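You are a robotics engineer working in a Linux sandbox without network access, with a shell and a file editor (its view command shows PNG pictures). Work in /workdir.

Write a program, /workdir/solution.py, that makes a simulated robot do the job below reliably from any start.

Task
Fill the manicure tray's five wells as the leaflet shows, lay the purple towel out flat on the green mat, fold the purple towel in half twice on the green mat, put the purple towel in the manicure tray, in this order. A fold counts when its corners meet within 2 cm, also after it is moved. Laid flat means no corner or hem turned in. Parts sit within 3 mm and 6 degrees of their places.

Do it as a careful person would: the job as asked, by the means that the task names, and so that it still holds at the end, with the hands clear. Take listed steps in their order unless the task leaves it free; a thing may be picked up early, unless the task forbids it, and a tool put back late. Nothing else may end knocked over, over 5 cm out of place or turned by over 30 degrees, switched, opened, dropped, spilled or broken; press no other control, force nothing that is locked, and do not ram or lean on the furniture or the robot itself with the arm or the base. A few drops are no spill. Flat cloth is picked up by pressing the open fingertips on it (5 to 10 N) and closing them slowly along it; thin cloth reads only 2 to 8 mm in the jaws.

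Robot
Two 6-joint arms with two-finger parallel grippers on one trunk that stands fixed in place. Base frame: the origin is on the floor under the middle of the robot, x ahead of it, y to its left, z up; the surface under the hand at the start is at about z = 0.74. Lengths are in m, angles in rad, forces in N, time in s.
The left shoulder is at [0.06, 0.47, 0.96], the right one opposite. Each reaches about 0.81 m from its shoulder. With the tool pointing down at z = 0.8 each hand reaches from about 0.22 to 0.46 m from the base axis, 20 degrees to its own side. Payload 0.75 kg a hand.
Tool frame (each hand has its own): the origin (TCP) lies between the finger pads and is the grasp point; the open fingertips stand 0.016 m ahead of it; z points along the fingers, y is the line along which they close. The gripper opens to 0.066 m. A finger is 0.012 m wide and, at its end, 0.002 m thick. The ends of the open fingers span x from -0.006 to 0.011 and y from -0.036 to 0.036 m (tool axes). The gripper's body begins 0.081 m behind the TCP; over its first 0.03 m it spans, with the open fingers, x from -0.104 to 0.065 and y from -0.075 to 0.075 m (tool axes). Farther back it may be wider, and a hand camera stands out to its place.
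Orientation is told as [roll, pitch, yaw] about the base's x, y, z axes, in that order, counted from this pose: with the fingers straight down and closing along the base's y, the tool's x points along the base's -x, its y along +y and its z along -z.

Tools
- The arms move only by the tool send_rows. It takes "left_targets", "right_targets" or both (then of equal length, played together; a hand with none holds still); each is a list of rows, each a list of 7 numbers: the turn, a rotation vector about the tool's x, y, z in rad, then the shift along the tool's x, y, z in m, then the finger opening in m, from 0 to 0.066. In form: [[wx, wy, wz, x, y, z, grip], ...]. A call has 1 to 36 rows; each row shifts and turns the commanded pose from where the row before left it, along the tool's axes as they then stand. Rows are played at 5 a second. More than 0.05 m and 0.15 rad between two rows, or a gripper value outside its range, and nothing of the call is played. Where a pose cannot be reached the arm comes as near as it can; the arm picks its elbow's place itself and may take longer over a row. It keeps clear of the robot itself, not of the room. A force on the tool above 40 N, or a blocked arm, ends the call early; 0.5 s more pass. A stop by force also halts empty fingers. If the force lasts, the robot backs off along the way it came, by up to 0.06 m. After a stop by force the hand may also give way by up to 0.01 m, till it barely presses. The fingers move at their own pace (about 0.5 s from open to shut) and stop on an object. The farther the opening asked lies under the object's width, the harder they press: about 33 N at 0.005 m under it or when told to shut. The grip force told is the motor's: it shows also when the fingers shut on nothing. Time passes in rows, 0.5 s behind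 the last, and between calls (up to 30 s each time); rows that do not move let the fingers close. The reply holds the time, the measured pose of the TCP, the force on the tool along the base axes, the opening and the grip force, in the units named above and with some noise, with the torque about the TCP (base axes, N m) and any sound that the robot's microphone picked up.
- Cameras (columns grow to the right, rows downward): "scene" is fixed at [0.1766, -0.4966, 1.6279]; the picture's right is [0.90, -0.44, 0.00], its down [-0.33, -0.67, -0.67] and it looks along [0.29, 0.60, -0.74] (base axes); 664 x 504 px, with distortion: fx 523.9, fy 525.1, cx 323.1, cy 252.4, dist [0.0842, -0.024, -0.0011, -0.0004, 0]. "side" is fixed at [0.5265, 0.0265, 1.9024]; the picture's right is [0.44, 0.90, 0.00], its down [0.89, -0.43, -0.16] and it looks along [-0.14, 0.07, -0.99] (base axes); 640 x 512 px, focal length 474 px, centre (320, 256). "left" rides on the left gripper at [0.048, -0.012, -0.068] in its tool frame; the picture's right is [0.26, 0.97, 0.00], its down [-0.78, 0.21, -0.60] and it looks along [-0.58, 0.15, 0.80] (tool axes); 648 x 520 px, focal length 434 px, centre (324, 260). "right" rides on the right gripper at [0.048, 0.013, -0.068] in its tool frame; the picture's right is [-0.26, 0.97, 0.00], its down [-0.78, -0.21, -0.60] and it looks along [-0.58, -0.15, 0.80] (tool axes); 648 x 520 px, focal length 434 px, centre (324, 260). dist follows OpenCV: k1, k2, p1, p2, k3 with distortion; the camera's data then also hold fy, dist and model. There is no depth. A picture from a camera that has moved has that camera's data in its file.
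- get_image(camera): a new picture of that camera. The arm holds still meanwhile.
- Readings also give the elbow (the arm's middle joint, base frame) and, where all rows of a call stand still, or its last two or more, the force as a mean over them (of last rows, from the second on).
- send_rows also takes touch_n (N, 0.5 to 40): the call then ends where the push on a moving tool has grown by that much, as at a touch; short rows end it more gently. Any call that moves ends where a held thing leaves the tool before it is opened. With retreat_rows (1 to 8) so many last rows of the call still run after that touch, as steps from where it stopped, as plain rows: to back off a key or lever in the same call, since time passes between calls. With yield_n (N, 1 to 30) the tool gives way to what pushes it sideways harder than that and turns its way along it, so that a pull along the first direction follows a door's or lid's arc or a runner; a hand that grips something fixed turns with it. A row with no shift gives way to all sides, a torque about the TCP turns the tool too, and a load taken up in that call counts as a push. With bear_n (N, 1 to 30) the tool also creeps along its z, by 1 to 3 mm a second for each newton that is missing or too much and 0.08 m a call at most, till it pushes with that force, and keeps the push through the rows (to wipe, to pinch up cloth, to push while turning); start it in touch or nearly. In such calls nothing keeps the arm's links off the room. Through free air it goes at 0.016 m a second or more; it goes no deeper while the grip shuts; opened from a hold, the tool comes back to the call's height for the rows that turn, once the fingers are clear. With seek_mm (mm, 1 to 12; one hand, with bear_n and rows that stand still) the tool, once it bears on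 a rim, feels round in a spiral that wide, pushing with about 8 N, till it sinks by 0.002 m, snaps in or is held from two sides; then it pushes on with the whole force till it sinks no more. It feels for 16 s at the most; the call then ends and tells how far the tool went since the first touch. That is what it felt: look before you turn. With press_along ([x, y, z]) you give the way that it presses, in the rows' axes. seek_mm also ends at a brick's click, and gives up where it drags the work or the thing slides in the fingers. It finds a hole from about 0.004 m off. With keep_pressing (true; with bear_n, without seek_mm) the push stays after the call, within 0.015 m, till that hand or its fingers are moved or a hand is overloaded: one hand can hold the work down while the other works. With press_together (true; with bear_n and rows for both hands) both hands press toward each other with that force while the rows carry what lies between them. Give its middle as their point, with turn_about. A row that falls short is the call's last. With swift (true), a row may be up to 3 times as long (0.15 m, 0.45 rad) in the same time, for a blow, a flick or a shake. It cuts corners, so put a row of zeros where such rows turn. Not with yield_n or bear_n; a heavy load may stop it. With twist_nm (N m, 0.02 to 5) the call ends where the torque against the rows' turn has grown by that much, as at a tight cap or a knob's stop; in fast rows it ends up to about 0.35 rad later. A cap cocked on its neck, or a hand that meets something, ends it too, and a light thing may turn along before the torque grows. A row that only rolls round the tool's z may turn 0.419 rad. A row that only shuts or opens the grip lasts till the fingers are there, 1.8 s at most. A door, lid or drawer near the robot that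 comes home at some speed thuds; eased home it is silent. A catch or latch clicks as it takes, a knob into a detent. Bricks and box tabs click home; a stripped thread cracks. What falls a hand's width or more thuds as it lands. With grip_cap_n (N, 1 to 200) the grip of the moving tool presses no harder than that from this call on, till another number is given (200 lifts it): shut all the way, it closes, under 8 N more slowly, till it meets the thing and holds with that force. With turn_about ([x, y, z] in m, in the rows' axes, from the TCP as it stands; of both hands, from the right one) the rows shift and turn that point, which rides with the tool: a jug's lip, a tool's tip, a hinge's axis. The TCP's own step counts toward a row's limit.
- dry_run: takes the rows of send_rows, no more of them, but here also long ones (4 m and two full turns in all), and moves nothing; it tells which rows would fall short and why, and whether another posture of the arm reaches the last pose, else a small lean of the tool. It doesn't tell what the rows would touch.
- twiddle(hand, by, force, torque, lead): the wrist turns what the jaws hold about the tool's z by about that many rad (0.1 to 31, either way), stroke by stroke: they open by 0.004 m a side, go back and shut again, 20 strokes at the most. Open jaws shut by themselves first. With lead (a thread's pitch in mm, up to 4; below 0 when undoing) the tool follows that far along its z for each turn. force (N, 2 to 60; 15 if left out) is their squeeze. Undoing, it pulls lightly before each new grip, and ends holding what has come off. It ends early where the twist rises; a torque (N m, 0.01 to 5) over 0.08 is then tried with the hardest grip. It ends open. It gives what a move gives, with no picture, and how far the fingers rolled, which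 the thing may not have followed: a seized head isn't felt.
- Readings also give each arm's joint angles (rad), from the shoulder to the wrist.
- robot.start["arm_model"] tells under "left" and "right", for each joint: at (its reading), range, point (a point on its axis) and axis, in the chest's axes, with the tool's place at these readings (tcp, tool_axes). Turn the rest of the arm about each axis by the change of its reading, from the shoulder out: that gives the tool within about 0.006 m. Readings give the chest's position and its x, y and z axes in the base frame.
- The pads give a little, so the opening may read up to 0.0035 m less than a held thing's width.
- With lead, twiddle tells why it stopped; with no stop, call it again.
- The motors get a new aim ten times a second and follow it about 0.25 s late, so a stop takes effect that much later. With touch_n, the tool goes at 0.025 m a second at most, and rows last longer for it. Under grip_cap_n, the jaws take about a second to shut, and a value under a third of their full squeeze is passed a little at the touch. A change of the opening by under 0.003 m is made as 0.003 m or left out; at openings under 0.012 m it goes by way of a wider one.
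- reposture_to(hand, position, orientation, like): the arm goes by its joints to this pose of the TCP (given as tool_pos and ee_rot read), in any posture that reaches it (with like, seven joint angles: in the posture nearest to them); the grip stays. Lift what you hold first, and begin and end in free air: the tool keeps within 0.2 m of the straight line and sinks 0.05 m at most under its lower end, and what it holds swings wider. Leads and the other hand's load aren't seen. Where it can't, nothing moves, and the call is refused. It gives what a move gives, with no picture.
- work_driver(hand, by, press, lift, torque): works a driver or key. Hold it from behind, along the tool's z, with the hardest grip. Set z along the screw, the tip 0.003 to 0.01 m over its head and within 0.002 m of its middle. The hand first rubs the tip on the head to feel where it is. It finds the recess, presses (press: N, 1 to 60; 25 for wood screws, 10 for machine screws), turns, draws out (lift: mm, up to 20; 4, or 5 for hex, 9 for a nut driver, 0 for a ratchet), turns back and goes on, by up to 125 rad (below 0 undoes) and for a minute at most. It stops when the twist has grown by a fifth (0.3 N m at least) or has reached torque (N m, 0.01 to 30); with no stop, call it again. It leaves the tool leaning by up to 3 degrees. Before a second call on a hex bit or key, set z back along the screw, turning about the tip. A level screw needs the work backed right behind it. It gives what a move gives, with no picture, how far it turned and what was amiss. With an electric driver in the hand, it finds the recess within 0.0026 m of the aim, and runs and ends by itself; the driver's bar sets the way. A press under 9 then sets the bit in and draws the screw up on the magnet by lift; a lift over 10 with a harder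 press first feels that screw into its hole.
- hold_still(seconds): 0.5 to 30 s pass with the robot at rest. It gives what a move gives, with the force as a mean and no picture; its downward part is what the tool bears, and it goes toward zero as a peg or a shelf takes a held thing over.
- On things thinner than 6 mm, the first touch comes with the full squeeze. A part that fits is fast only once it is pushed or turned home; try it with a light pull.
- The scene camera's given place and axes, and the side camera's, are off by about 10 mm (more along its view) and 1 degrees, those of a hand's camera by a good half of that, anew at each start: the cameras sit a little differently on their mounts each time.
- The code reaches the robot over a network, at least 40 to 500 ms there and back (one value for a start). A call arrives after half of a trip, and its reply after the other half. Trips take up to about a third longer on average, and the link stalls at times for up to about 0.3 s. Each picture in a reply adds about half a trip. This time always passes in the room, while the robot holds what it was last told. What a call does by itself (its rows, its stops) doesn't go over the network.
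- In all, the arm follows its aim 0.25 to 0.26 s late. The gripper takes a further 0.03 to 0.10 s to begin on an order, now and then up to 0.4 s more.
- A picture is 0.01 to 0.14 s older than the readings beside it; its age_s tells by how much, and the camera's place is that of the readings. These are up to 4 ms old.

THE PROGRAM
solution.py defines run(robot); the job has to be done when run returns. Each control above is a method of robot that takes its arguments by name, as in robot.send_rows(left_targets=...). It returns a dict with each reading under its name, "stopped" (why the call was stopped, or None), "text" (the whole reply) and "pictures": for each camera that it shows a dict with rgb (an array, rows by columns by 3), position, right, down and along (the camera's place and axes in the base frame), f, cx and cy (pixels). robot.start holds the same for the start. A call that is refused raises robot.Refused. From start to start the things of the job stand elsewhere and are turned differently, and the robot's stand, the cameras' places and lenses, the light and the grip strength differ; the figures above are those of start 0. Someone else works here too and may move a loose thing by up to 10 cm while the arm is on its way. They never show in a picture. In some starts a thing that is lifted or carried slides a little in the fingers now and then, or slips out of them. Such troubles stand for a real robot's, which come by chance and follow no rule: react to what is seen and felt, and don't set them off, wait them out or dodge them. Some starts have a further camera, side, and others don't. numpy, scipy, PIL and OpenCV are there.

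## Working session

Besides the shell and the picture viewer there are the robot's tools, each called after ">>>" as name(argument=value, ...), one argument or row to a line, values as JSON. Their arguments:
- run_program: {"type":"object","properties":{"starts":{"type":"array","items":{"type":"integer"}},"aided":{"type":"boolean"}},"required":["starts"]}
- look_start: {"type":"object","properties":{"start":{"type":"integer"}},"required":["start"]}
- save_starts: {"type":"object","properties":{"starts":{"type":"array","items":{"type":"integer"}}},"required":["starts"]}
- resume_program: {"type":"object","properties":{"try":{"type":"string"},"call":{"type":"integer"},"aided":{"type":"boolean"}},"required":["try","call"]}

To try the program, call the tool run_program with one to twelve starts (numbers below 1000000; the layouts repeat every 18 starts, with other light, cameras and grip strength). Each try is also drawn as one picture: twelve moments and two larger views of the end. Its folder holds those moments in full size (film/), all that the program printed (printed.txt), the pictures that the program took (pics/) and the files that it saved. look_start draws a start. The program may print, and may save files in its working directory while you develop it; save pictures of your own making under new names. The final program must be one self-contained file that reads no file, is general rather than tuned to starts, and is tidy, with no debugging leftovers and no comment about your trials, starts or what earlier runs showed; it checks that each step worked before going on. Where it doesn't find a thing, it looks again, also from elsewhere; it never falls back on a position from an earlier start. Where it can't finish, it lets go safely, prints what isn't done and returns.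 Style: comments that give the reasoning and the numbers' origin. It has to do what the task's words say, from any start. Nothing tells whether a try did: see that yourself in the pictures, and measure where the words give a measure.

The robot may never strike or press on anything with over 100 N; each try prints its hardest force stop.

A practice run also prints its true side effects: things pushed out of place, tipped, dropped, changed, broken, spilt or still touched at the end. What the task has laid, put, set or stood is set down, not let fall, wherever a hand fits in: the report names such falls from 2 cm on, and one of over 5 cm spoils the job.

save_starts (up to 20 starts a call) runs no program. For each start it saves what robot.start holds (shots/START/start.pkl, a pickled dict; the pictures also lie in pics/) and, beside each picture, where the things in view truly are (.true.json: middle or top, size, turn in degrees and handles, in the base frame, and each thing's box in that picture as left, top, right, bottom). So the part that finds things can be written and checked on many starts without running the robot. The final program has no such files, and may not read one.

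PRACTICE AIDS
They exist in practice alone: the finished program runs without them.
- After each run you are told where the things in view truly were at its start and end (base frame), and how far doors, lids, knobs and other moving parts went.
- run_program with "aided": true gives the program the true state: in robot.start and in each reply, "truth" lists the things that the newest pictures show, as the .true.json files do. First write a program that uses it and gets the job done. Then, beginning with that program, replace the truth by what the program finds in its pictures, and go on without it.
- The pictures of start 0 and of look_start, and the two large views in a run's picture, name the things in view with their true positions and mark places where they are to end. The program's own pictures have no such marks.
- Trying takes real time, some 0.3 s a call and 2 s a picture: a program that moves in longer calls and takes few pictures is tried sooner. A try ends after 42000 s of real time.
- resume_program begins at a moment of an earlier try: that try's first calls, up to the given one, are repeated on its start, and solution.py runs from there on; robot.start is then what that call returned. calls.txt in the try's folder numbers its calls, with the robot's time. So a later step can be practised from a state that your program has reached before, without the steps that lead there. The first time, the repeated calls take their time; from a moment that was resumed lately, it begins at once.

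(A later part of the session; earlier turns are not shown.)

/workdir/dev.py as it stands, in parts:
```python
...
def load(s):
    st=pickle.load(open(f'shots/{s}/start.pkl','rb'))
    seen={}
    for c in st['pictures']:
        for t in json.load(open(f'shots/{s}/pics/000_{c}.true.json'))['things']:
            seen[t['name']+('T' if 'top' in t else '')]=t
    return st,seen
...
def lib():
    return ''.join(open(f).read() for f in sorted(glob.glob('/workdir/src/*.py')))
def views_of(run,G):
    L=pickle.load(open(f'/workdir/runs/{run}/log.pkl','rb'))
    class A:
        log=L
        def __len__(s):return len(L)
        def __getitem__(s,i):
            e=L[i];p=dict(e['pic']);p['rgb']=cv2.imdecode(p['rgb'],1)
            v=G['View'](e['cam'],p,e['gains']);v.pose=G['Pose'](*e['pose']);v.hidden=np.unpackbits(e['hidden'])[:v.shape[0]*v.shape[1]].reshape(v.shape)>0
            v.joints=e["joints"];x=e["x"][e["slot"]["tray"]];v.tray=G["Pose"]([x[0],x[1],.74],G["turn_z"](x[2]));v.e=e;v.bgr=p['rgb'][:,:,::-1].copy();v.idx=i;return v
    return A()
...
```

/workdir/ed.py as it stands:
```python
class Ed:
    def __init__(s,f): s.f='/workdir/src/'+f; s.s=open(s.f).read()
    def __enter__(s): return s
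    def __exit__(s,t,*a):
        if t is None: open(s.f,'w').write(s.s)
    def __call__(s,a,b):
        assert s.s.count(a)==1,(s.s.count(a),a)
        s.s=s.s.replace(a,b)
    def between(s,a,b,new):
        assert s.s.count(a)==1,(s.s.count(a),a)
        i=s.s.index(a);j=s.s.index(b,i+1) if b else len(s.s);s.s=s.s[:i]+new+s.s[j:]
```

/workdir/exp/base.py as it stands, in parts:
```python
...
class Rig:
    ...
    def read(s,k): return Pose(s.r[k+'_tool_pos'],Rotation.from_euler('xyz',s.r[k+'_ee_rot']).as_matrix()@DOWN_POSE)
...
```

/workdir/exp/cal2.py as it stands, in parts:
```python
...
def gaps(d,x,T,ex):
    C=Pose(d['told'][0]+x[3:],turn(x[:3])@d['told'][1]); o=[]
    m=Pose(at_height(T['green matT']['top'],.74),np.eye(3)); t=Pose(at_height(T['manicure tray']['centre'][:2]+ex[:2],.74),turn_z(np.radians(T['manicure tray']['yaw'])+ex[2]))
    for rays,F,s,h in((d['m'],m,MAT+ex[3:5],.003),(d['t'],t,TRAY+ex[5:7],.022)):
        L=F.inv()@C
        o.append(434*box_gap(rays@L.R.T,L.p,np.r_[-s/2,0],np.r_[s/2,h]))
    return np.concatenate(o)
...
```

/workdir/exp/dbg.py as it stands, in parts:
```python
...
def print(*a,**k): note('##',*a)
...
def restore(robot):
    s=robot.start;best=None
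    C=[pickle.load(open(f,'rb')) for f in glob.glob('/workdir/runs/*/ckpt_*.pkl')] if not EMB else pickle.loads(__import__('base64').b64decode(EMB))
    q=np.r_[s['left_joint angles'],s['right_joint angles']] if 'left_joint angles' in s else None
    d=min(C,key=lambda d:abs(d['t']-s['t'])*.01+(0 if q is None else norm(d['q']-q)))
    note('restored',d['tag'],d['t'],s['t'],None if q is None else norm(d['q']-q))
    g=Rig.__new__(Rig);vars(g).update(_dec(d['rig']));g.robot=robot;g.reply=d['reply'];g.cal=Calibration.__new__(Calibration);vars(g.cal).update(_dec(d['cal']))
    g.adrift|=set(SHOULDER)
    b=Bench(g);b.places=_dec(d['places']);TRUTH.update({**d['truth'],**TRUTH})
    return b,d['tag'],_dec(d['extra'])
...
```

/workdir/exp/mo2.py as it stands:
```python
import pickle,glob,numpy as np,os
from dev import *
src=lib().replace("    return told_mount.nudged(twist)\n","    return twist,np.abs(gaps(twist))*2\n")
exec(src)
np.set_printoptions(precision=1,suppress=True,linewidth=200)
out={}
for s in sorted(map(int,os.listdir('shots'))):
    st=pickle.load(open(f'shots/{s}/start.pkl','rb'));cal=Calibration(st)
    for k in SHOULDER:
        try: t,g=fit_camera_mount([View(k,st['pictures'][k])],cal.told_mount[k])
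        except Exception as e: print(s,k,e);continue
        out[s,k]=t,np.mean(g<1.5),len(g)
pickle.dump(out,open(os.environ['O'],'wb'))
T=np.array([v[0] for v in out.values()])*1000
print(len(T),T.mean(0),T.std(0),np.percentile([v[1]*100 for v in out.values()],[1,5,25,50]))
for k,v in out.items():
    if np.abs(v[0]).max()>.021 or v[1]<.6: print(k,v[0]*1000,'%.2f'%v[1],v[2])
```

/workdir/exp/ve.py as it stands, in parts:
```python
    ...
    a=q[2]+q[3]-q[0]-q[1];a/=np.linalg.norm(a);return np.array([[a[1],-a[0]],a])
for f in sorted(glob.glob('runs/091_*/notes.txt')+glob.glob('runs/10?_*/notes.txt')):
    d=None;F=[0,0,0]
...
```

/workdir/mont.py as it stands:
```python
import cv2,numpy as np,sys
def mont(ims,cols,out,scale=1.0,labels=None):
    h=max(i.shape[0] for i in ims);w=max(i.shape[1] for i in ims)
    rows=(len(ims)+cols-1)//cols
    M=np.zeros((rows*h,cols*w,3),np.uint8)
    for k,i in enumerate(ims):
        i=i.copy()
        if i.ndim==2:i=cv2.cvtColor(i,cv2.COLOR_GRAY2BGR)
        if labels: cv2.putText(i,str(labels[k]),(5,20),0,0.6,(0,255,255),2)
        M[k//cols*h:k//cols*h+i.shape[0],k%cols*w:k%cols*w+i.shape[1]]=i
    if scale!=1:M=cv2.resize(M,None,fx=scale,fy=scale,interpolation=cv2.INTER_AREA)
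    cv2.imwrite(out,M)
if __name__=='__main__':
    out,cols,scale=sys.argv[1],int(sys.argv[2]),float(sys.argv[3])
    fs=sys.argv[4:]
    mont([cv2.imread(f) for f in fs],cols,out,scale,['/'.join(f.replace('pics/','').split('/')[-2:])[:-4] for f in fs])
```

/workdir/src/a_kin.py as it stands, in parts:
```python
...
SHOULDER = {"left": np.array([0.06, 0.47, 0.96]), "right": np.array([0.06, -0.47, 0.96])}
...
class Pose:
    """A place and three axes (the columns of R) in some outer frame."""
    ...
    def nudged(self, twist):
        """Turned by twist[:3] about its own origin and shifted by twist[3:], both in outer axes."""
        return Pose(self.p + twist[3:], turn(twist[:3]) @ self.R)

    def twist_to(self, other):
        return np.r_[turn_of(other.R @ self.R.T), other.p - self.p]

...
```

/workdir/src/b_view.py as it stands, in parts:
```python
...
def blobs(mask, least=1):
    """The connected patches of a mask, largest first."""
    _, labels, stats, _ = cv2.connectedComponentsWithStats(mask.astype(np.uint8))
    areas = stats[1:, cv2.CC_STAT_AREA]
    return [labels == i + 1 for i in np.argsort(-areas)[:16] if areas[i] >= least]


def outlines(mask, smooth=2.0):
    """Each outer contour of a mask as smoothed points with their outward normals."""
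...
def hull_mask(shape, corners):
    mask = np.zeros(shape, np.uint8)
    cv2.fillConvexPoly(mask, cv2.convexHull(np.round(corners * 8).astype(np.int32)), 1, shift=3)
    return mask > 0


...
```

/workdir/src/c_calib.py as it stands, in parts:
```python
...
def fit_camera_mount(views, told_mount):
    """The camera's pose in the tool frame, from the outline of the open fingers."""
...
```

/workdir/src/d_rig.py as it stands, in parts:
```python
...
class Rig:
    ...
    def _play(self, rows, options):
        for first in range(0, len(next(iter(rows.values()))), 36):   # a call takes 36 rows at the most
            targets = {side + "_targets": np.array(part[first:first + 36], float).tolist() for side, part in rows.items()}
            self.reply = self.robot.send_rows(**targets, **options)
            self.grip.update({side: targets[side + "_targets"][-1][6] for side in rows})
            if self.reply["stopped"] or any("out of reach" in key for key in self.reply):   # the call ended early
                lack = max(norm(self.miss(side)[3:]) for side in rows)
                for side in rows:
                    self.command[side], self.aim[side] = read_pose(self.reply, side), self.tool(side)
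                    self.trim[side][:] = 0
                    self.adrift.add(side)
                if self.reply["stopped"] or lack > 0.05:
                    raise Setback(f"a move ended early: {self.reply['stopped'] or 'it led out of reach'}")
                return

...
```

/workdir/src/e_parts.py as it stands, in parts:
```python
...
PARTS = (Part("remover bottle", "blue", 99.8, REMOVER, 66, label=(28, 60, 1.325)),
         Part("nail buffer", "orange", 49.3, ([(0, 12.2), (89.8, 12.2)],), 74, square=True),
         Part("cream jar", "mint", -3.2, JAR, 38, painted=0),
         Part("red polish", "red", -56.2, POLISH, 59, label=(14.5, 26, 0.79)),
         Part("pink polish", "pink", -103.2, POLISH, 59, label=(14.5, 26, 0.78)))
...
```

```bash
cd /workdir; python3 - <<'E'
from ed import Ed
with Ed('c_calib.py') as r:
    r("""    dark = bright < 0.55 * np.median(bright[:100])
    points, normals = (np.vstack(part) for part in zip(*[outlines(b)[0] for b in blobs(dark, 3000)[:2]]))
""","""    dark = bright[:406] < 0.55 * np.median(bright[:100])   # farther down the fingers' flanks are not straight
    hulls = [hull_mask(dark.shape, np.argwhere(finger)[:, ::-1]) for finger in blobs(dark, 3000)[:2]]   # they are hollow
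    points, normals = (np.vstack(part) for part in zip(*[outlines(hull)[0] for hull in hulls]))
""")
E
O=/tmp/mo_b.pkl python3 - < exp/mo2.py; python3 - <<'E'
import pickle,numpy as np
np.set_printoptions(precision=2,suppress=True,linewidth=200)
a,b=(pickle.load(open(f'/tmp/mo_{x}.pkl','rb')) for x in 'ab')
D=np.array([b[k][0]-a[k][0] for k in a])*1000
print(np.percentile(D,[10,50,90],axis=0))
E
```

```text
280 [ 0.4 -3.4  0.1  0.4  0.5 -1.2] [6.9 6.1 8.8 5.3 4.  7.6] [52.5 78.8 94.4 97.7]
(13, 'right') [  5.7  -4.7 -27.1  -2.1  -5.9  -8.9] 0.79 346
(18, 'left') [ -7.9  14.3  43.8   8.6   6.6 -17.9] 0.63 309
(27, 'right') [-10.9   4.   -0.8  11.4   1.8 -22. ] 0.99 367
(35, 'left') [  4.7   6.6  30.4   2.7   9.7 -12.9] 0.82 319
(804, 'left') [-11.8   9.2  29.    7.4   8.6 -18. ] 0.61 280
(810, 'left') [-17.1  23.7  42.5  15.5   3.9 -22.5] 0.53 317
(814, 'left') [  1.4   6.7  -3.6  27.4   6.9 -36.7] 0.64 133
(816, 'left') [ -2.   -7.    3.3  13.5  -1.8 -23.1] 0.79 252
(825, 'right') [ 7.8  7.4 -7.7  0.9 -1.8 13.1] 0.29 277
(828, 'right') [-18.7  13.2  42.8  -1.3  14.  -26.3] 0.57 210
(843, 'right') [  1.2   5.6 -36.6   1.1  -4.2 -12.2] 0.62 315
(851, 'right') [  9.8  15.5 -41.6   6.5 -13.  -26.6] 0.51 334
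(877, 'right') [-0.2 -0.8 -6.2  1.   5.9  1.1] 0.39 309
(887, 'right') [  4.2   7.2 -30.4   1.4 -13.3 -18.8] 0.59 329
[[-0.95 -1.4  -1.76 -0.13 -0.11 -1.32]
 [ 0.05 -0.04  0.07  0.    0.01  0.01]
 [ 1.41  2.21  1.43  0.34  0.24  0.15]]
```

```bash
cd /workdir; cat > exp/mo3.py <<'E'
import pickle,glob,numpy as np,os,re
from dev import *
src=lib().replace("    return told_mount.nudged(twist)\n","    return twist,np.abs(gaps(twist))*2\n")
exec(src)
np.set_printoptions(precision=1,suppress=True,linewidth=200)
def _dec(o):
    return Pose(o[1],o[2]) if o[0]=='P' else PARTS[o[1]] if o[0]=='Q' else {_dec(k):_dec(v) for k,v in o[1]} if o[0]=='D' else o[1]
seen=set();R=[]
for d in sorted(glob.glob('runs/*'))[::-1]:
    s=d.split('start')[1]
    f=sorted(glob.glob(d+'/ckpt_*'))
    if s in seen or not f or not os.path.exists(d+'/log.pkl') or 'restored' in open(d+'/notes.txt').read(300): continue
    seen.add(s)
    c=_dec(pickle.load(open(f[0],'rb'))['cal']);V=views_of(d[5:],globals())
    for k in SHOULDER:
        vs=[V[i] for i in range(min(len(V),30)) if V.log[i]['cam']==k][1:10]
        for v in vs: v.hidden[:]=False
        t,g=fit_camera_mount(vs,c['told_mount'][k]);old=c['told_mount'][k].twist_to(c['mount'][k])
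        R.append(np.r_[(t-old)*1000,np.mean(g<1.5)*100])
        if np.abs(t-old).max()>.004 or R[-1][-1]<88: print(d[5:],k,t*1000,R[-1])
print(len(R));print(np.percentile(R,[2,10,50,90,98],axis=0))
E
time python3 - < exp/mo3.py
```

```text
108_start874 right [-2.4 -9.2 -8.1 -8.3 -5.9 -5.2] [ 24.9  -1.7 -35.8 -18.    7.8  21.2  99.8]
108_start854 left [ 7.6 -6.3  8.1 -7.7  2.  -2.1] [  2.6  -1.7   4.9   0.1   0.5  -0.2 100. ]
101_start102 right [ -0.4 -19.1   1.4 -14.1  -0.4   6.3] [ 13.6 -13.5 -11.1  -0.1  -0.1  -3.  100. ]
100_start81 left [18.8 -8.7 -8.7 -1.6 -0.6 -2.4] [ 10.8  -1.9   5.8   0.3   1.3  -0.3 100. ]
100_start81 right [ -7.6  -5.2  -7.7   6.5   4.2 -13.1] [ -3.2  -6.1  -7.    0.6  -0.7   0.2 100. ]
100_start78 right [-3.6 -1.7 -3.   4.1 -0.1 -0.1] [ -0.3   0.4  -4.2   0.   -0.3  -0.1 100. ]
100_start76 left [ 3.3 -4.5  6.4  2.1 -3.5 -0.7] [  2.4  -4.7   6.    1.2   0.8  -1.6 100. ]
100_start74 right [-6.   8.6 -3.   5.1  4.7 -0.3] [  0.6   6.6  -4.5   0.1  -0.4  -1.8 100. ]
100_start73 left [ 5.8 -1.1 -3.5  0.8  0.6 10.7] [  5.8  -1.1  -3.5   0.8   0.6  10.7 100. ]
100_start73 right [ 0.4  0.5 14.  -4.6 -1.3 12.7] [  1.7  -2.2  13.1  -3.7  -0.9  13.1 100. ]
100_start71 left [-4.7 -5.3  0.6 -9.5  5.1 16.4] [ -3.4  -5.8   0.   -5.2   0.9  18.  100. ]
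100_start70 right [ 0.2 -5.4 13.6 -3.3 -5.6  4. ] [  6.5  -1.8   3.4   0.2   0.8  -0.1 100. ]
100_start68 right [ -4.1 -10.1  -5.5  -4.7  -2.1   6.5] [ -5.5  -2.9  -4.8  -2.1  -1.5   7.4 100. ]
091_start67 right [ 6.5 -6.9 -4.  -0.7 -5.1 -6.6] [  4.1  -1.4   2.1   0.1   0.5  -0.1 100. ]
091_start66 left [  6.2  -5.1   6.3 -10.   -3.4  16.8] [  7.9  -3.8   2.8   0.4   0.7  -0.3 100. ]
091_start59 left [0.7 5.8 3.  6.4 3.8 1.6] [  0.5   5.5   3.3  -0.2   0.1  -0.6 100. ]
091_start59 right [-9.   0.3  5.4 -1.4  0.1  7.1] [ -9.    0.3   5.4  -1.4   0.1   7.1 100. ]
091_start58 left [22.  -6.2 -4.3  1.6 -5.5 -3.5] [  2.7  -6.7   2.4   0.4   0.3   0.6 100. ]
091_start58 right [-5.4  6.  -1.1 -3.7 -0.5 -0.3] [ -5.2  -1.3  -2.6   0.2  -0.6  -0.2 100. ]
091_start55 left [ 1.1  1.1 -7.1 -0.7  5.5  8.8] [ -2.    2.9  -5.6  -5.2   3.4   7.  100. ]
091_start55 right [ 2.   1.3 -6.8  2.1 -1.3 -1.7] [  2.1   1.3  -6.9   1.1   0.5  -1.4 100. ]
091_start54 left [ 1.8 -5.8  5.2 -8.6  3.7  4.6] [  4.3  -3.3   2.    0.4   0.5  -0.3 100. ]
091_start54 right [-15.5  -0.   -1.4   9.9   8.7 -10.4] [ -0.6  -2.   -6.6   2.   -0.9  -3.5 100. ]
091_start53 left [  9.6 -12.1  -5.5  -1.6  -3.2   3.3] [  3.   -6.8   2.1   0.5   0.3   0.4 100. ]
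091_start52 left [  5.8 -10.6  -3.7  -0.2   1.9   4.9] [  5.6 -10.4  -3.6  -0.7   1.3   5.  100. ]
091_start52 right [-4.3 -4.4 -8.4  4.1  2.8 -1.6] [ -2.8  -4.8  -8.2   1.2  -1.   -1.4 100. ]
091_start51 left [ 1.  -1.8 -0.7 -6.3  7.8  9.3] [ -4.7  -1.9  -2.2   0.2  -0.5  -0.  100. ]
091_start51 right [-3.7 -1.  -7.1  3.9  0.2 -5.5] [ -1.2   0.2  -4.2   0.1  -0.4  -0.1 100. ]
091_start50 left [ 6.9  5.3  2.7  2.8 -1.7  1.6] [  0.4   3.1   4.1   0.1   0.4  -1.  100. ]
075_start49 left [  9.5  -6.7  -3.1 -10.2  -3.1   4.7] [  7.8  -3.6   2.7   0.4   0.8  -0.3 100. ]
075_start49 right [ -5.1 -10.4   2.2   0.8  -0.7   3.3] [ -5.1 -10.4   2.2   0.8  -0.7   3.3 100. ]
075_start47 left [ 2.  -6.9  2.2 -0.1 -2.5  0.6] [  2.1  -4.    2.2   0.4   0.3  -0.1 100. ]
075_start47 right [-5.7 -3.8 -4.5 -4.8  0.1 -6.3] [ -7.4  -2.   -3.6   0.3  -0.9  -0.3 100. ]
075_start46 left [-5.5 -5.8 -3.4 -4.4  3.5  2.1] [ -4.   -2.2  -2.    0.2  -0.5  -0.1 100. ]
075_start45 right [  7.3 -14.7   6.4  -5.3   0.4   7.1] [  6.1  -3.6   3.4   0.2   0.7   0.1 100. ]
075_start44 left [10.2  3.3  3.5  7.6 -1.2 -6. ] [  0.8   1.7   4.4  -0.    0.4  -0.3 100. ]
075_start43 left [ 1.4  2.4  8.7  8.9 -2.4 -9.8] [  0.9   0.7   4.5   0.    0.4  -0.2 100. ]
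075_start43 right [-5.2 -4.8  6.8  2.7 -2.3  1.3] [  0.5  -1.    4.4  -0.3   0.2  -0.1 100. ]
075_start37 left [ 5.9  7.   3.7  4.5 -1.1  2.5] [ -0.2   4.8   5.1  -0.3   0.3  -0.8 100. ]
075_start37 right [ -1.1 -10.3  -3.6   1.   -1.9   7. ] [ -0.8 -10.1  -3.8   0.5  -1.1   7.1 100. ]
008_start16 left [ 3.  -8.8 -1.9  4.7  2.2 -4.7] [ -1.9  -5.2   0.2   1.1  -0.7  -1.  100. ]
008_start16 right [ 0.6  6.1 -0.2  5.8 -4.3 -2.7] [ -0.5   5.3  -0.1  -0.4   0.   -0.6 100. ]
008_start12 left [10.1  0.6 -0.1 -1.   2.3  4.7] [ 10.1   0.6  -0.1  -1.    2.3   4.7 100. ]
008_start1 left [ 4.7  0.2 -1.9 -2.2 -0.1  1.6] [  4.9  -1.7  -2.2  -0.6  -0.2   1.8 100. ]
008_start0 left [-1.8 -4.9 -3.4  1.4  6.5  4.5] [ -5.3  -2.8  -1.5  -0.1  -0.3   0.5 100. ]
118
[[ -5.4 -10.3  -7.8  -4.7  -1.   -1.7  99.3]
 [ -3.   -3.9  -3.7  -0.3  -0.5  -0.6 100. ]
 [  0.   -0.2   0.    0.    0.   -0.  100. ]
 [  4.2   1.4   3.3   0.5   0.6   2.1 100. ]
 [ 10.5   5.1   5.7   1.2   2.   12.2 100. ]]
real	0m28.726s
user	0m25.432s
sys	0m2.452s
```

```bash
cd /workdir; grep -H "^\[.*## " runs/*/notes.txt | grep -v "towel:" | grep -v "nowhere to be" | sed -e 's/notes.txt//' -e 's/runs\///' -e 's/a move ended early: //' | cut -c1-125 | tail -40; echo; grep -l "locate red polish" runs/*/notes.txt | wc -l; grep -E "red polish|hold|release" runs/108_start105/notes.txt | cut -c1-170 | tail -24
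```

```text
100_start81/:[483 1025s v157] ## its corners cannot be made out
100_start85/:[790 1377s v231] ## it would not hang by one corner
100_start85/:[923 1638s v256] ## it does not lie neatly folded
101_start102/:[1184 2285s v304] ## time
101_start103/:[1354 2587s v346] ## time
101_start105/:[60 104s v41] ## remover bottle: it is no longer where it was
101_start105/:[114 189s v65] ## remover bottle: the tray is no longer where it was
101_start105/:[317 543s v145] ## nail buffer: the tray is no longer where it was
101_start105/:[429 734s v193] ## nail buffer: the tray is no longer where it was
101_start105/:[819 1481s v334] ## pink polish: it is no longer where it was
101_start105/:[1314 2513s v490] ## time
101_start106/:[1332 2443s v363] ## time
101_start90/:[1303 2655s v334] ## time
101_start91/:[1246 2487s v337] ## time
101_start92/:[1315 2541s v374] ## time
101_start93/:[1249 2543s v344] ## time
101_start94/:[1357 2505s v369] ## time
101_start97/:[1181 2260s v312] ## time
101_start98/:[1305 2331s v330] ## time
101_start99/:[1371 2548s v349] ## time
108_start105/:[1146 2383s v318] ## time
108_start808/:[1090 2104s v324] ## time
108_start809/:[1167 2166s v331] ## time
108_start829/:[145 199s v60] ## cream jar: it is no longer where it was
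108_start829/:[1265 2291s v351] ## time
108_start852/:[1280 2703s v359] ## time
108_start854/:[152 263s v63] ## cream jar: it is no longer where it was
108_start854/:[187 321s v79] ## cream jar: it is no longer where it was
108_start854/:[203 345s v83] ## cream jar: it is no longer where it was
108_start854/:[219 370s v87] ## cream jar: it is no longer where it was
108_start854/:[1083 2232s v303] ## time
108_start867/:[1227 2562s v332] ## time
108_start869/:[1156 2060s v335] ## time
108_start873/:[86 118s v42] ## cream jar: stopped in row 5 (left hand): the held thing left the tool; the commanded pose is n
108_start873/:[363 547s v131] ## red polish: stopped in row 1 (left hand): the held thing left the tool; the commanded pose i
108_start874/:[83 118s v42] ## nail buffer: it is no longer where it was
108_start874/:[1779 3352s v417] ## the towel could not be folded neatly and put in the tray
108_start877/:[1088 2070s v299] ## time
108_start894/:[212 286s v84] ## cream jar: it is no longer where it was
108_start894/:[1250 2255s v347] ## time

101
[160 283s v65] hold [0.85] w 43.2 [ 0.1 -0.1 36. ] miss [ 1.3 -0.6 -1.6 -0.8  0.4  0.2] err [-0.8  0.2 -0.1] yaw -162 tilt 0/0
[164 289s v67] hold [0.85] w 43.2 [ 0.3 -0.3 35.2] miss [-1.5  4.1 -3.  -0.6  0.4 -3.7] err [-0.4  0.4  0.5] yaw -162 tilt 0/0
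[164 289s v67] release miss [-1.5  4.1 -3.  -0.6  0.4 -3.7] tray [ 524.4  478.8 2985.7]
[181 331s v73] locate red polish [328.2 375.2 738.5] [0.98] err [ 0.7 -0.7 -1.5] yaw -100 tilt 0/0
[198 367s v77] hold [0.9] w 13.9 [ 2.3  0.6 56.6] miss [ 2.2  1.1  3.2  0.2  0.2 -0.9] err [-1.1  0.9 -0.2] yaw -100 tilt 1/0
[201 369s v79] hold [0.84] w 13.9 [ 2.6  0.4 57.1] miss [-0.1  0.3 -8.3 -0.2 -1.8  0.3] err [-0.6  0.5  0.2] yaw -101 tilt 0/1
[205 375s v81] hold [0.16] w 13.9 [ 3.1  0.7 59. ] miss [-6.1 -1.4 -2.1 -0.7 -0.7 -3.1] err [-0.3 -0.2 -2.8] yaw -100 tilt 2/0
[205 375s v81] release miss [-6.1 -1.4 -2.1 -0.7 -0.7 -3.1] tray [ 524.6  478.5 2984.3]
[215 401s v84] locate red polish [431.4 549.9 747.8] [0.96] err [-1.4 -0.4 -0.2] yaw -55 tilt 0/0
[237 451s v91] hold [0.91] w 14.2 [23.2 -1.6 54.5] miss [-9.2  3.5 -8.2 -1.1 -1.4 -4.3] err [ 0.6 -1.1 -1.5] yaw 0 tilt 1/2
[239 455s v91] release miss [ 1.6  2.4  4.3 -1.3 -0.6 -2.3] tray [ 526.   479.2 2986.8]
[264 503s v97] hold [0.93] w 14.2 [-19.7  -0.3  50.9] miss [-2.6  6.   2.1 -1.5  1.3 -1.3] err [-1.4 -0.5  0.3] yaw -0 tilt 1/1
[267 506s v99] hold [0.94] w 14.2 [-19.5  -0.3  51. ] miss [-2.1 -0.9  5.  -0.3  0.8 -0.1] err [-0.8  0.1  0.1] yaw 1 tilt 0/1
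[271 511s v101] hold [0.86] w 13.9 [-19.7  -0.3  50.6] miss [-3.8  2.6  4.9 -0.7 -0.3 -3.1] err [-1.1 -0.1 -0.6] yaw -0 tilt 0/0
[271 511s v101] release miss [-3.8  2.6  4.9 -0.7 -0.3 -3.1] tray [ 525.   478.8 2987.6]
[298 569s v108] hold [0.89] w 13.9 [-14.7   1.   54.6] miss [ 1.   1.7 -3.4 -0.9 -0.4 -0.1] err [-0.3 -1.3 -0.5] yaw 0 tilt 0/2
[301 571s v110] hold [0.92] w 13.9 [-15.8  -0.2  56.5] miss [ 0.   3.6  4.3  0.7 -1.3 -0.9] err [-0.3 -0.4 -0.2] yaw -1 tilt 1/1
[305 576s v112] hold [0.9] w 13.9 [-14.7   0.4  55. ] miss [-6.2 -3.2 -0.4 -0.3  0.3 -1.5] err [-0.6  0.  -0.6] yaw -1 tilt 0/0
[305 576s v112] release miss [-6.2 -3.2 -0.4 -0.3  0.3 -1.5] tray [ 523.2  480.4 3007.5]
[332 634s v119] hold [0.93] w 13.9 [-14.9   0.8  55.2] miss [ 0.9  0.8  4.   1.1  1.5 -0.1] err [-0.7 -1.2  0.2] yaw -0 tilt 0/2
[335 637s v121] hold [0.94] w 13.9 [-14.8   0.3  55.4] miss [-2.2  3.6 -2.5 -1.2 -0.9 -0.7] err [-0.8  0.1 -0.4] yaw -1 tilt 0/2
[339 642s v123] hold [0.94] w 13.9 [-17.8  -1.6  53.5] miss [-8.8  2.   8.5 -2.6 -2.1 -3.7] err [-0.2  0.1 -0.7] yaw -0 tilt 4/4
[339 642s v123] release miss [-8.8  2.   8.5 -2.6 -2.1 -3.7] tray [ 521.3  482.2 3029. ]
[369 712s v136] locate red polish [424.5 549.7 747.6] [0.95] err [-0.8  0.2 -0.4] yaw -58 tilt 0/0
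```

```bash
cd /workdir; cat src/e_parts.py | sed -n 1,275p
```

```text
# ======================================================================================
# The five parts, and finding them in pictures
# ======================================================================================

TRAY_TOP = LANDMARKS["tray"][2]
COMPARTMENT = ((-0.130, -0.12), (0.068, 0.12))   # for the towel, in the tray's frame
TRAY_FLOOR = 0.006                               # of that compartment
WELL_X, WELL_FLOOR = 0.1027, 0.008               # the row of wells


def circle(count):
    return towards((np.arange(count) + 0.5) * 2 * np.pi / count).T


class Part:
    """A part as a stack of convex pieces. Its frame stands in its foot, x pointing at the label."""

    def __init__(self, name, paint, well_y, profiles, grip_z, painted=-1, square=False, label=None):
        """All lengths in mm. `profiles` holds (height, radius) rows for each piece, top piece first;
        `painted` tells which piece has the paint; `label` is (from z, to z, half its angle)."""
        self.name, self.paint, self.square = name, paint, square
        self.profiles = [np.array(profile) / 1000 for profile in profiles]
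        ring = 0.88 * np.sign(circle(16)) + 0.12 * circle(16) if square else circle(32)   # rounded corners
        self.solids = [np.vstack([at_height(ring * r, z) for z, r in profile]) for profile in self.profiles]
        self.skin = np.vstack([at_height(ring[::len(ring) // 8] * r, z) for profile in self.profiles
                               for a, b in zip(profile, profile[1:]) for z, r in np.linspace(a, b, 3)])
        self.height, self.radius = np.vstack(self.profiles).max(axis=0)
        self.grip_z = grip_z / 1000
        self.grip_width = self.width_at(self.grip_z - TIP)   # the fingertips meet the widest place
        self.label = label and (label[0] / 1000, label[1] / 1000, label[2])
        # The leaflet shows the labels facing the towel's compartment.
        self.well = Pose([WELL_X, well_y / 1000, WELL_FLOOR], turn_z(np.pi))
        heights, radii = self.profiles[painted].T
        radius, (low, high) = radii.max(), heights[radii == radii.max()]
        self.middle = UP * (low + high) / 2
        self.within = at_height(circle(12)[np.arange(12) * 5 % 12] * 0.6 * radius,
                                self.middle[2] + np.linspace(-0.42, 0.42, 12) * (high - low))
        # From straight above, the paint shows only in a ring round the cap.
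        self.swatches = np.vstack([self.within, at_height(circle(6) * 0.88 * radius, high)])

    def width_at(self, z):
        return 2 * np.interp(z, *np.vstack(self.profiles[::-1]).T)

    def distance(self, points):
        radial = np.abs(points[:, :2]).max(axis=1) if self.square else norm(points[:, :2])
        flat = np.c_[radial, points[:, 2]]
        return np.min([box_distance(flat, (-1, profile[0, 0]), profile.max(axis=0)[::-1])
                       for profile in self.profiles], axis=0)


# In the order of the leaflet's steps, each with the well that the leaflet gives it.
# The shapes are measured in close-up pictures.
REMOVER = ([(82, 10.5), (98, 10.5), (99, 9.7)], [(0, 17), (1, 17.8), (72, 17.8), (82, 10.5)])
JAR = ([(39.9, 17.9), (40, 17.9)], [(0, 22.1), (24, 22.6), (38, 22.6), (39.9, 20.8)])
POLISH = ([(37, 7.9), (69, 6.4), (70, 5.7)], [(0, 13.5), (1, 14.4), (29, 14.4), (37, 8)])
PARTS = (Part("remover bottle", "blue", 99.8, REMOVER, 66, label=(28, 60, 1.325)),
         Part("nail buffer", "orange", 49.3, ([(0, 12.2), (89.8, 12.2)],), 74, square=True),
         Part("cream jar", "mint", -3.2, JAR, 38, painted=0),
         Part("red polish", "red", -56.2, POLISH, 59, label=(14.5, 26, 0.79)),
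         Part("pink polish", "pink", -103.2, POLISH, 59, label=(14.5, 26, 0.78)))


def turn_wells_forward(views, place):
    """Of the four ways round that the nearly square tray may lie, the one whose wells show.

    An empty well is darker than the wood round it, and a filled one is not wood at all.
    """
    inside, outside = (np.vstack([part.well.p[:2] + circle(12) * (part.radius + beyond) for part in PARTS])
                       for beyond in (-0.003, 0.006))
    shifts = Grid((-0.02, -0.02), (0.021, 0.021), 0.003).xy.reshape(-1, 1, 2)
    best = (-np.inf, None)
    for yaw in place[2] + np.arange(4) * np.pi / 2:
        score = 0
        for view in views:
            wood = np.where(view.paint("wood") & ~view.hidden, np.log(view.value + 0.02), np.nan)
            pixels = [view.project(at_height(spots @ turn_z(yaw)[:2, :2].T + place[:2] + shifts, TABLE_Z + TRAY_TOP))
                      for spots in (outside, inside)]
            step = np.nan_to_num(sample(wood, pixels[0]) - sample(wood, pixels[1])) * view.shows(pixels[0])
            score = score + np.clip(step, -0.3, 0.3).sum(axis=1)
        if score.max() > best[0]:
            best = (score.max(), np.r_[place[:2] + shifts[score.argmax(), 0], wrap(yaw)])
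    return best[1]


def rim(view, part, pose):
    """Points (in the part's frame) round its pieces' outlines in a view, with their outward normals."""
    points, normals, in_front = [], [], []
    for corners in part.solids:
        pixels = view.project(pose.outer(corners))
        ring = cv2.convexHull(pixels.astype(np.float32), returnPoints=False)[:, 0]
        ring = np.r_[ring, ring[0]]
        sides = np.diff(pixels[ring], axis=0)
        run = np.r_[0, np.cumsum(norm(sides))]
        count = 96 // len(part.solids)
        along = np.interp((np.arange(count) + 0.5) * run[-1] / count, run, np.arange(len(run)))
        i = np.minimum(along.astype(int), len(sides) - 1)
        spots = corners[ring[i]] + (along - i)[:, None] * (corners[ring[i + 1]] - corners[ring[i]])
        seen = view.project(pose.outer(spots))
        sunk = np.all(np.abs(view.tray.inner(pose.outer(spots))) < LANDMARKS["tray"] * [0.5, 0.5, 1], axis=1)
        keep = view.shows(seen, 6) & ~(sunk & upright(pose))
        for cover in in_front:
            keep &= hull_gap(seen, cover) > 1
        points.append(spots[keep])
        normals.append(-left_of(unit(sides[i]))[keep])
        in_front.append(pixels)
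    return np.vstack(points), np.vstack(normals)


def edge_strength(view, pixels, normals):
    """How clearly (0 to 1) the colour changes across each pixel along its normal."""
    before, after = (sample(view.rgb, pixels + sign * normals) + 0.04 for sign in (-1, 1))
    bright = [colour.sum(axis=-1, keepdims=True) for colour in (before, after)]
    # Tint counts for more than brightness, which shadows change too.
    step = np.hypot(8 * norm(after / bright[1] - before / bright[0]), np.log(bright[1] / bright[0])[..., 0])
    return step / (step + 0.25) * view.shows(pixels)


TRIAL_STEPS = np.random.default_rng(0).normal(size=(3000, 8)) * np.linspace(0, 1.5, 3000)[:, None] ** 0.5


def fit_outline(views, part, guess, modes):
    """The pose near `guess` at which a part's outline lies on edges in the views.

    Each row of `modes` is a twist by which the guess may well be off. Also returns the share
    of the outline that found an edge.
    """
    modes = np.asarray(modes, float)
    off, support, ticks = np.zeros(len(modes)), 0.0, np.arange(-30, 31)
    # Rounds of random search, each narrower, settle which edges are meant; least squares finish.
    for breadth in (1.0, 0.4, 0.15, 0, 0):
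        pose = guess.nudged(off @ modes)
        rates, strengths, noises = [], [], []
        for view in views:
            points, normals = rim(view, part, pose)
            pixels = view.project(pose.outer(points))
            moved = [view.project(pose.nudged(0.01 * mode).outer(points)) - pixels for mode in modes]
            rate = (np.array(moved) * normals).sum(axis=-1).T / 0.01
            noise = np.hypot(0.5, 0.0004 / view.pixel_size(pose.p))   # pixels; includes the camera's play
            tick = np.maximum(0.08 * breadth * norm(rate), 0.12 * noise)
            where = pixels[:, None] + (tick[:, None] * ticks)[..., None] * normals[:, None]
            strengths.append(edge_strength(view, where, (np.maximum(tick, max(noise, 1))[:, None] * normals)[:, None]))
            rates.append(rate / tick[:, None])
            noises.append(noise / tick)
        if sum(map(len, rates)) < 12:
            return guess, 0.0
        rates, strengths, noises = np.vstack(rates), np.vstack(strengths), np.concatenate(noises)
        rows = np.arange(len(rates))
        if breadth:
            trials = TRIAL_STEPS[:, :len(modes)] * breadth
            reached = np.clip(np.round(trials @ rates.T).astype(int), ticks[0], ticks[-1]) - ticks[0]
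            scores = ndimage.gaussian_filter1d(strengths, 1.5, axis=1)[rows, reached].sum(axis=1)
            off = off + trials[np.argmax(scores - 0.5 * ((off + trials) ** 2).sum(axis=1))]
            continue
        peaks = strengths == ndimage.maximum_filter1d(strengths, 13, axis=1)
        nearest = np.argmax(peaks * strengths / (1 + (ticks / (2 * noises[:, None])) ** 2), axis=1)
        errors, clear = ticks[nearest] / noises, strengths[rows, nearest]
        slopes = rates / noises[:, None]
        weighted = slopes.T * (0.3 * clear / (1 + (errors / 2) ** 2) ** 2)
        off = off + np.linalg.solve(weighted @ slopes + np.eye(len(off)), weighted @ errors - off)
        support = np.mean((np.abs(errors) < 2.2) & (clear > 0.17))
    return guess.nudged(off @ modes), float(support)


def loose_modes(shift, spin=0.0, tilt=0.0):
    """Modes for fit_outline of a thing that rests on the table."""
    modes = np.diag([tilt, tilt, spin, shift, shift, 0.001 + 0.02 * tilt])
    return modes[modes.any(axis=1)]


def painted_share(views, masks, points, fewest=2):
    """For each point, the share of the views showing it (`fewest` at least) in which it has the paint."""
    votes = seen = 0
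    for view, mask in zip(views, masks):
        pixels = view.project(points)
        shown = view.shows(pixels)
        votes, seen = votes + shown * sample(mask.view(np.uint8), pixels), seen + shown
    return votes / np.maximum(seen, fewest)


def best_views(views, point, count):
    """The nearest views that show a point."""
    showing = [view for view in views if view.shows(view.project([point]), 15)[0]]
    return sorted(showing, key=lambda view: view.pixel_size(point))[:count]


def upright(pose):
    return pose.R[2, 2] > 0.97


def fit_part(views, part, guesses, modes):
    """The best fit from several guesses, and its credit: how well (0 to 1) edges and paint bear it out."""
    pose, support = max((fit_outline(views, part, guess, modes) for guess in guesses), key=lambda fit: fit[1])
    views = [view for view in views if view.shows(view.project(pose.outer(part.swatches))).any()]
    if not views:
        return pose, support
    share = painted_share(views, [view.paint(part.paint) for view in views], pose.outer(part.swatches), 1)
    # A label, a cap or a glint may take up much of the paint, so the best spots count.
    return pose, support * min(1.0, np.sort(share)[-3:].mean() / 0.45)


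def fit_resting(views, part, guess, shift):
    """Fit a part that stands or lies within about `shift` of a guess, turned any way."""
    if not upright(guess):
        return fit_part(views, part, [guess], loose_modes(shift, 0.15, 0.1))
    spins = np.arange(5) * np.pi / 10 if part.square else [0.0]
    return fit_part(views, part, [Pose(guess.p, guess.R @ turn_z(spin)) for spin in spins],
                    loose_modes(shift, 0.12 * part.square))


def lying_postures(part):
    """The part on its side at the origin, pointing in each of 16 directions."""
    axes = [turn_z(yaw) @ turn([0, np.pi / 2, 0]) for yaw in np.arange(16) * np.pi / 8]
    return [Pose(UP * part.radius - R @ part.middle, R) for R in axes]


def search_part(views, part, spots):
    """The likeliest pose of a part that stands or lies on one of the spots, and its credit."""
    masks = [cv2.medianBlur(view.paint(part.paint).view(np.uint8), 3) > 0 for view in views]
    round_about = at_height(circle(8) * (1.5 * part.radius + 0.006), 0.0)
    best = (0.0, None)
    for kinds in ([Pose(np.zeros(3), np.eye(3))], lying_postures(part)):
        lift = kinds[0].outer(part.middle)
        share = painted_share(views, masks, spots + lift)
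        likely = spots[np.argsort(-share)[:1500]]
        # A wide patch of the same colour is something else.
        spill = painted_share(views, masks, likely[:, None] + lift + round_about).mean(axis=1)
        scores = np.array([painted_share(views, masks, likely[:, None] + posture.outer(part.within)).mean(axis=1)
                           for posture in kinds]) - 0.6 * spill
        for _ in range(3 if len(kinds) == 1 else 4):
            kind, spot = np.unravel_index(scores.argmax(), scores.shape)
            if scores[kind, spot] < 0.1:
                break
            alike = np.abs(wrap(np.arange(len(kinds)) - kind, len(kinds))) < 6
            scores[np.ix_(alike, norm(likely - likely[spot]) < 0.03)] = 0
            guess = kinds[kind].shifted(likely[spot])
            pose, credit = fit_resting(best_views(views, guess.outer(part.middle), 4), part, guess, 0.004)
            credit *= 1.0 if upright(guess) else 0.9   # likelier to be standing than to have fallen over
            if credit > best[0]:
                best = (credit, pose)
        if best[0] > 0.65:
            break
    return best[1], best[0]


def read_label(views, part, pose):
    """By how much a standing bottle's label is turned from its frame's x, and how sure that is (rad)."""
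    low, high, half = part.label
    ring = circle(720)
    angles = heading(ring.T)
    votes = np.zeros(len(ring))
    # Three rows on the label, and one each just below and above it, where the paint runs all round.
    heights = np.r_[low + np.array([0.2, 0.5, 0.8]) * (high - low), high + 0.002, low - 0.003]
    if np.all(np.abs(views[0].tray.inner(pose.p)) < LANDMARKS["tray"] * [0.5, 0.5, 0.7]):
        heights = heights[:-1]   # a well hides the lowest row
    for view in best_views(views, pose.outer(part.middle), 6):
        own, support = fit_outline([view], part, pose, loose_modes(0.001))
        pixels = view.project(own.outer([at_height(ring * part.radius, z) for z in heights]))
        facing = ring @ unit(own.inner(view.pose.p) - UP * high)[:2]
        # At a grazing angle the gloss makes the paint look as pale as the label.
        clear = (facing > 0.33) & view.shows(pixels).all(axis=0) & (support > 0.45)
        clear &= sample(view.paint(part.paint).view(np.uint8), pixels[3:]).min(axis=0) > 0.5
        tints = np.log(sample(view.rgb, pixels) + 0.02)
        tints -= tints.mean(axis=-1, keepdims=True)
        paint = tints[3:].mean(axis=0)
        alike = (tints[:3] * unit(paint)).sum(axis=-1)
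        # In the shade the label takes on the wood's tint, so any tint but the paint's speaks for it.
        alike -= norm(tints[:3] - alike[..., None] * unit(paint))
        paleness = 1 - alike.max(axis=0) / (0.5 * norm(paint) + 1e-3)   # a neighbour may hide the lower rows
        votes += clear * np.clip(2 * paleness, -1, 1) * (facing * 0.001 / view.pixel_size(pose.p)) ** 2
    scores = (np.abs(wrap(angles[:, None] - angles)) < half) @ votes
    plausible = scores > scores.max() - 1.5
    middle = heading(ring[plausible].mean(axis=0))
    return middle, np.abs(wrap(angles[plausible] - middle)).max()
```

```bash
cd /workdir; grep -E "locate|plan" runs/108_start105/notes.txt | cut -c1-150 | tail -22; grep -E "jar|expect" runs/108_start854/notes.txt | cut -c1-150 | sed -n 5,28p;  C=1 python3 show.py 4 0.6 108_105 70:73 81:84 133:136 >/dev/null; cat show.py | head -30
```

```text
[181 331s v73] locate red polish [328.2 375.2 738.5] [0.98] err [ 0.7 -0.7 -1.5] yaw -100 tilt 0/0
[181 331s v73] plan left lean 0.0 [432.  549.5 748. ]
[191 352s v75] plan left lean 0.0 [432.  549.5 748. ]
[215 401s v84] locate red polish [431.4 549.9 747.8] [0.96] err [-1.4 -0.4 -0.2] yaw -55 tilt 0/0
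[221 417s v87] locate pink polish [ 333.9 -280.6  738.6] [0.95] err [-0.4 -0.6 -1.4] yaw -0 tilt 0/0
[221 417s v87] plan right lean 0.4 [340.  80. 743.]
[231 435s v89] plan right lean 0.4 [340.  80. 743.]
[247 471s v93] locate pink polish [339.2  81.4 742.5] [1.0] err [-0.7 -0.5 -0.5] yaw 0 tilt 0/0
[247 471s v93] plan left lean -0.4 [440.6 597.  748. ]
[257 488s v95] plan left lean -0.4 [440.6 597.  748. ]
[281 535s v104] locate pink polish [437.1 593.9 750.2] [0.99] err [-3.8 -2.5  2.2] yaw -0 tilt 0/0
[281 535s v104] plan left lean -0.4 [441.1 596.5 748. ]
[291 558s v106] plan left lean -0.4 [441.1 596.5 748. ]
[315 600s v115] locate pink polish [432.3 594.1 750.2] [1.0] err [-3.8 -2.3  2.2] yaw -1 tilt 0/0
[315 600s v115] plan left lean -0.4 [435.8 596.5 748. ]
[325 624s v117] plan left lean -0.4 [435.8 596.5 748. ]
[349 667s v126] locate pink polish [428.4 595.  748.2] [1.0] err [-2.6 -0.4  0.2] yaw -0 tilt 0/0
[355 684s v129] locate remover bottle [407.3 394.5 747.3] [0.97] err [-0.5  0.2 -0.2] yaw -1 tilt 0/0
[359 692s v131] locate nail buffer [412.5 444.1 747.3] [0.99] err [-1.2 -0.3 -0.8] yaw 1 tilt 0/0
[363 698s v133] locate cream jar [419.  496.8 748.4] [0.99] err [-0.5  0.4  0.4] yaw -164 tilt 0/0
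[369 712s v136] locate red polish [424.5 549.7 747.6] [0.95] err [-0.8  0.2 -0.4] yaw -58 tilt 0/0
[375 725s v139] locate pink polish [428.2 594.3 748.9] [0.98] err [-2.9 -1.1  0.9] yaw -0 tilt 0/0
[104 178s v47] expect [0.96] miss [10.5  7.9  1.9  0.6  1.6 -6. ]
[109 183s v48] expect [0.96] miss [ 7.9  2.6 -7.1 -0.5 -0.8 -0.4]
[149 257s v62] locate cream jar [358.3 604.6 740.4] [0.83] err [-0.7  1.6  0.4] yaw -174 tilt 0/0
[152 263s v63] ## cream jar: it is no longer where it was
[179 310s v77] locate cream jar [319.4 563.7 740.2] [0.8] err [-0.4  1.3  0.2] yaw -174 tilt 0/0
[182 315s v78] expect [0.8] miss [-2.7 12.4 -2.1 -3.  -1.7 -5. ]
[187 321s v79] ## cream jar: it is no longer where it was
[195 335s v81] locate cream jar [319.3 563.6 740.3] [0.79] err [-0.5  1.2  0.3] yaw -174 tilt 0/0
[198 340s v82] expect [0.79] miss [-1.6 14.2 -1.5 -3.9 -1.2 -4.1]
[203 345s v83] ## cream jar: it is no longer where it was
[211 360s v85] locate cream jar [319.2 563.5 740.3] [0.74] err [-0.5  1.1  0.3] yaw -174 tilt 0/0
[214 365s v86] expect [0.74] miss [-5.   9.3  3.6 -3.2 -0.9 -4.3]
[219 370s v87] ## cream jar: it is no longer where it was
[227 385s v89] locate cream jar [319.4 563.5 740.3] [0.76] err [-0.3  1.1  0.3] yaw -174 tilt 0/0
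[230 391s v90] expect [0.76] miss [-6.2  8.1  1.3 -3.3 -1.6 -5.9]
[235 396s v91] expect [0.76] miss [ 1.5 -3.1  0.2  0.4  0.1  0.6]
[259 444s v99] locate cream jar [745.8 506.4 749.1] [0.72] err [-0.6  0.1  1.1] yaw -178 tilt 0/0
[266 461s v102] expect [0.93] miss [-7.9  5.   0.4 -2.1 -3.3 -2.1]
[271 466s v103] expect [0.93] miss [ 2.1 -1.4 -3.   1.2  0.8  1.5]
[299 518s v112] expect [0.92] miss [-3.7 -2.9  1.7  1.1 -2.2 -3.4]
[304 524s v113] expect [0.92] miss [ 1.7  6.3 -0.4 -1.  -0.  -0.6]
[336 582s v124] expect [0.97] miss [-9.5  9.  -4.9 -2.  -3.7 -6.4]
[341 588s v125] expect [0.97] miss [-1.4  2.1 -2.  -0.4  0.4  0.1]
[362 637s v130] expect [0.99] miss [ 4.8 11.9  0.2 -0.9  0.6 -7.8]
"""show.py run cols scale idx... : logged views with overlays"""
import sys,os
from dev import *
G={};exec(lib(),G);globals().update({k:v for k,v in G.items() if k[:2]!='__'})
def draw(v):
    e=v.e;im=v.bgr.copy()
    fr={k:Pose(at_height(e['x'][e['slot'][k]],.74),turn_z(e['x'][e['slot'][k]][2])) for k in LANDMARKS}
    if os.environ.get('T'):
        mark_landmark(v,'tray',fr['tray'],.12)
        if 'tray' in v.marks: dots(im,v.project(v.pose.outer(v.marks['tray'])),(0,0,255),1)
        P=np.vstack([fr['tray'].outer(rect(np.zeros(3),LANDMARKS['tray'],0,.022,60))]+[fr['tray'].outer(at_height(p.well.p[:2]+(circle(4)*1.414 if p.square else circle(24))*(p.radius+.002),.022)) for p in PARTS])
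        dots(im,v.project(P),(255,255,0),1)
    if 'fit' in e:
        p=PARTS[e['fit'][0]];P=Pose(*e['fit'][1:3]);dots(im,v.project(P.outer(rim(v,p,P)[0])),(0,255,255),1)
    for pts,col in e.get('pts',[]): dots(im,v.project(np.array(pts)),col,3 if len(pts)<10 else 1)
    if os.environ.get('C') and 'purple towel' in e['truth']:
        for k,q in enumerate(v.project(np.array(e['truth']['purple towel']['own_corners']))):
            dots(im,q,(0,255,0),2);cv2.putText(im,str(k),tuple(np.clip(q+4,-99,999).astype(int).tolist()),0,.6,(0,255,0),2)
    return im
if __name__=='__main__':
    if os.path.exists('v/m.png'): os.remove('v/m.png')
    ims=[];lab=[]
    for a in sys.argv[3:]:
        if '_' in a: V=views_of(a.replace('_','_start'),G);r=a;continue
        for i in (range(*map(int,a.split(':'))) if ':' in a else [int(a)]):
            ims.append(draw(V[i]));lab.append(f'{r} {i} {V.log[i]["cam"]}')
    mont(ims,int(sys.argv[1]),'v/m.png',float(sys.argv[2]),lab)
```

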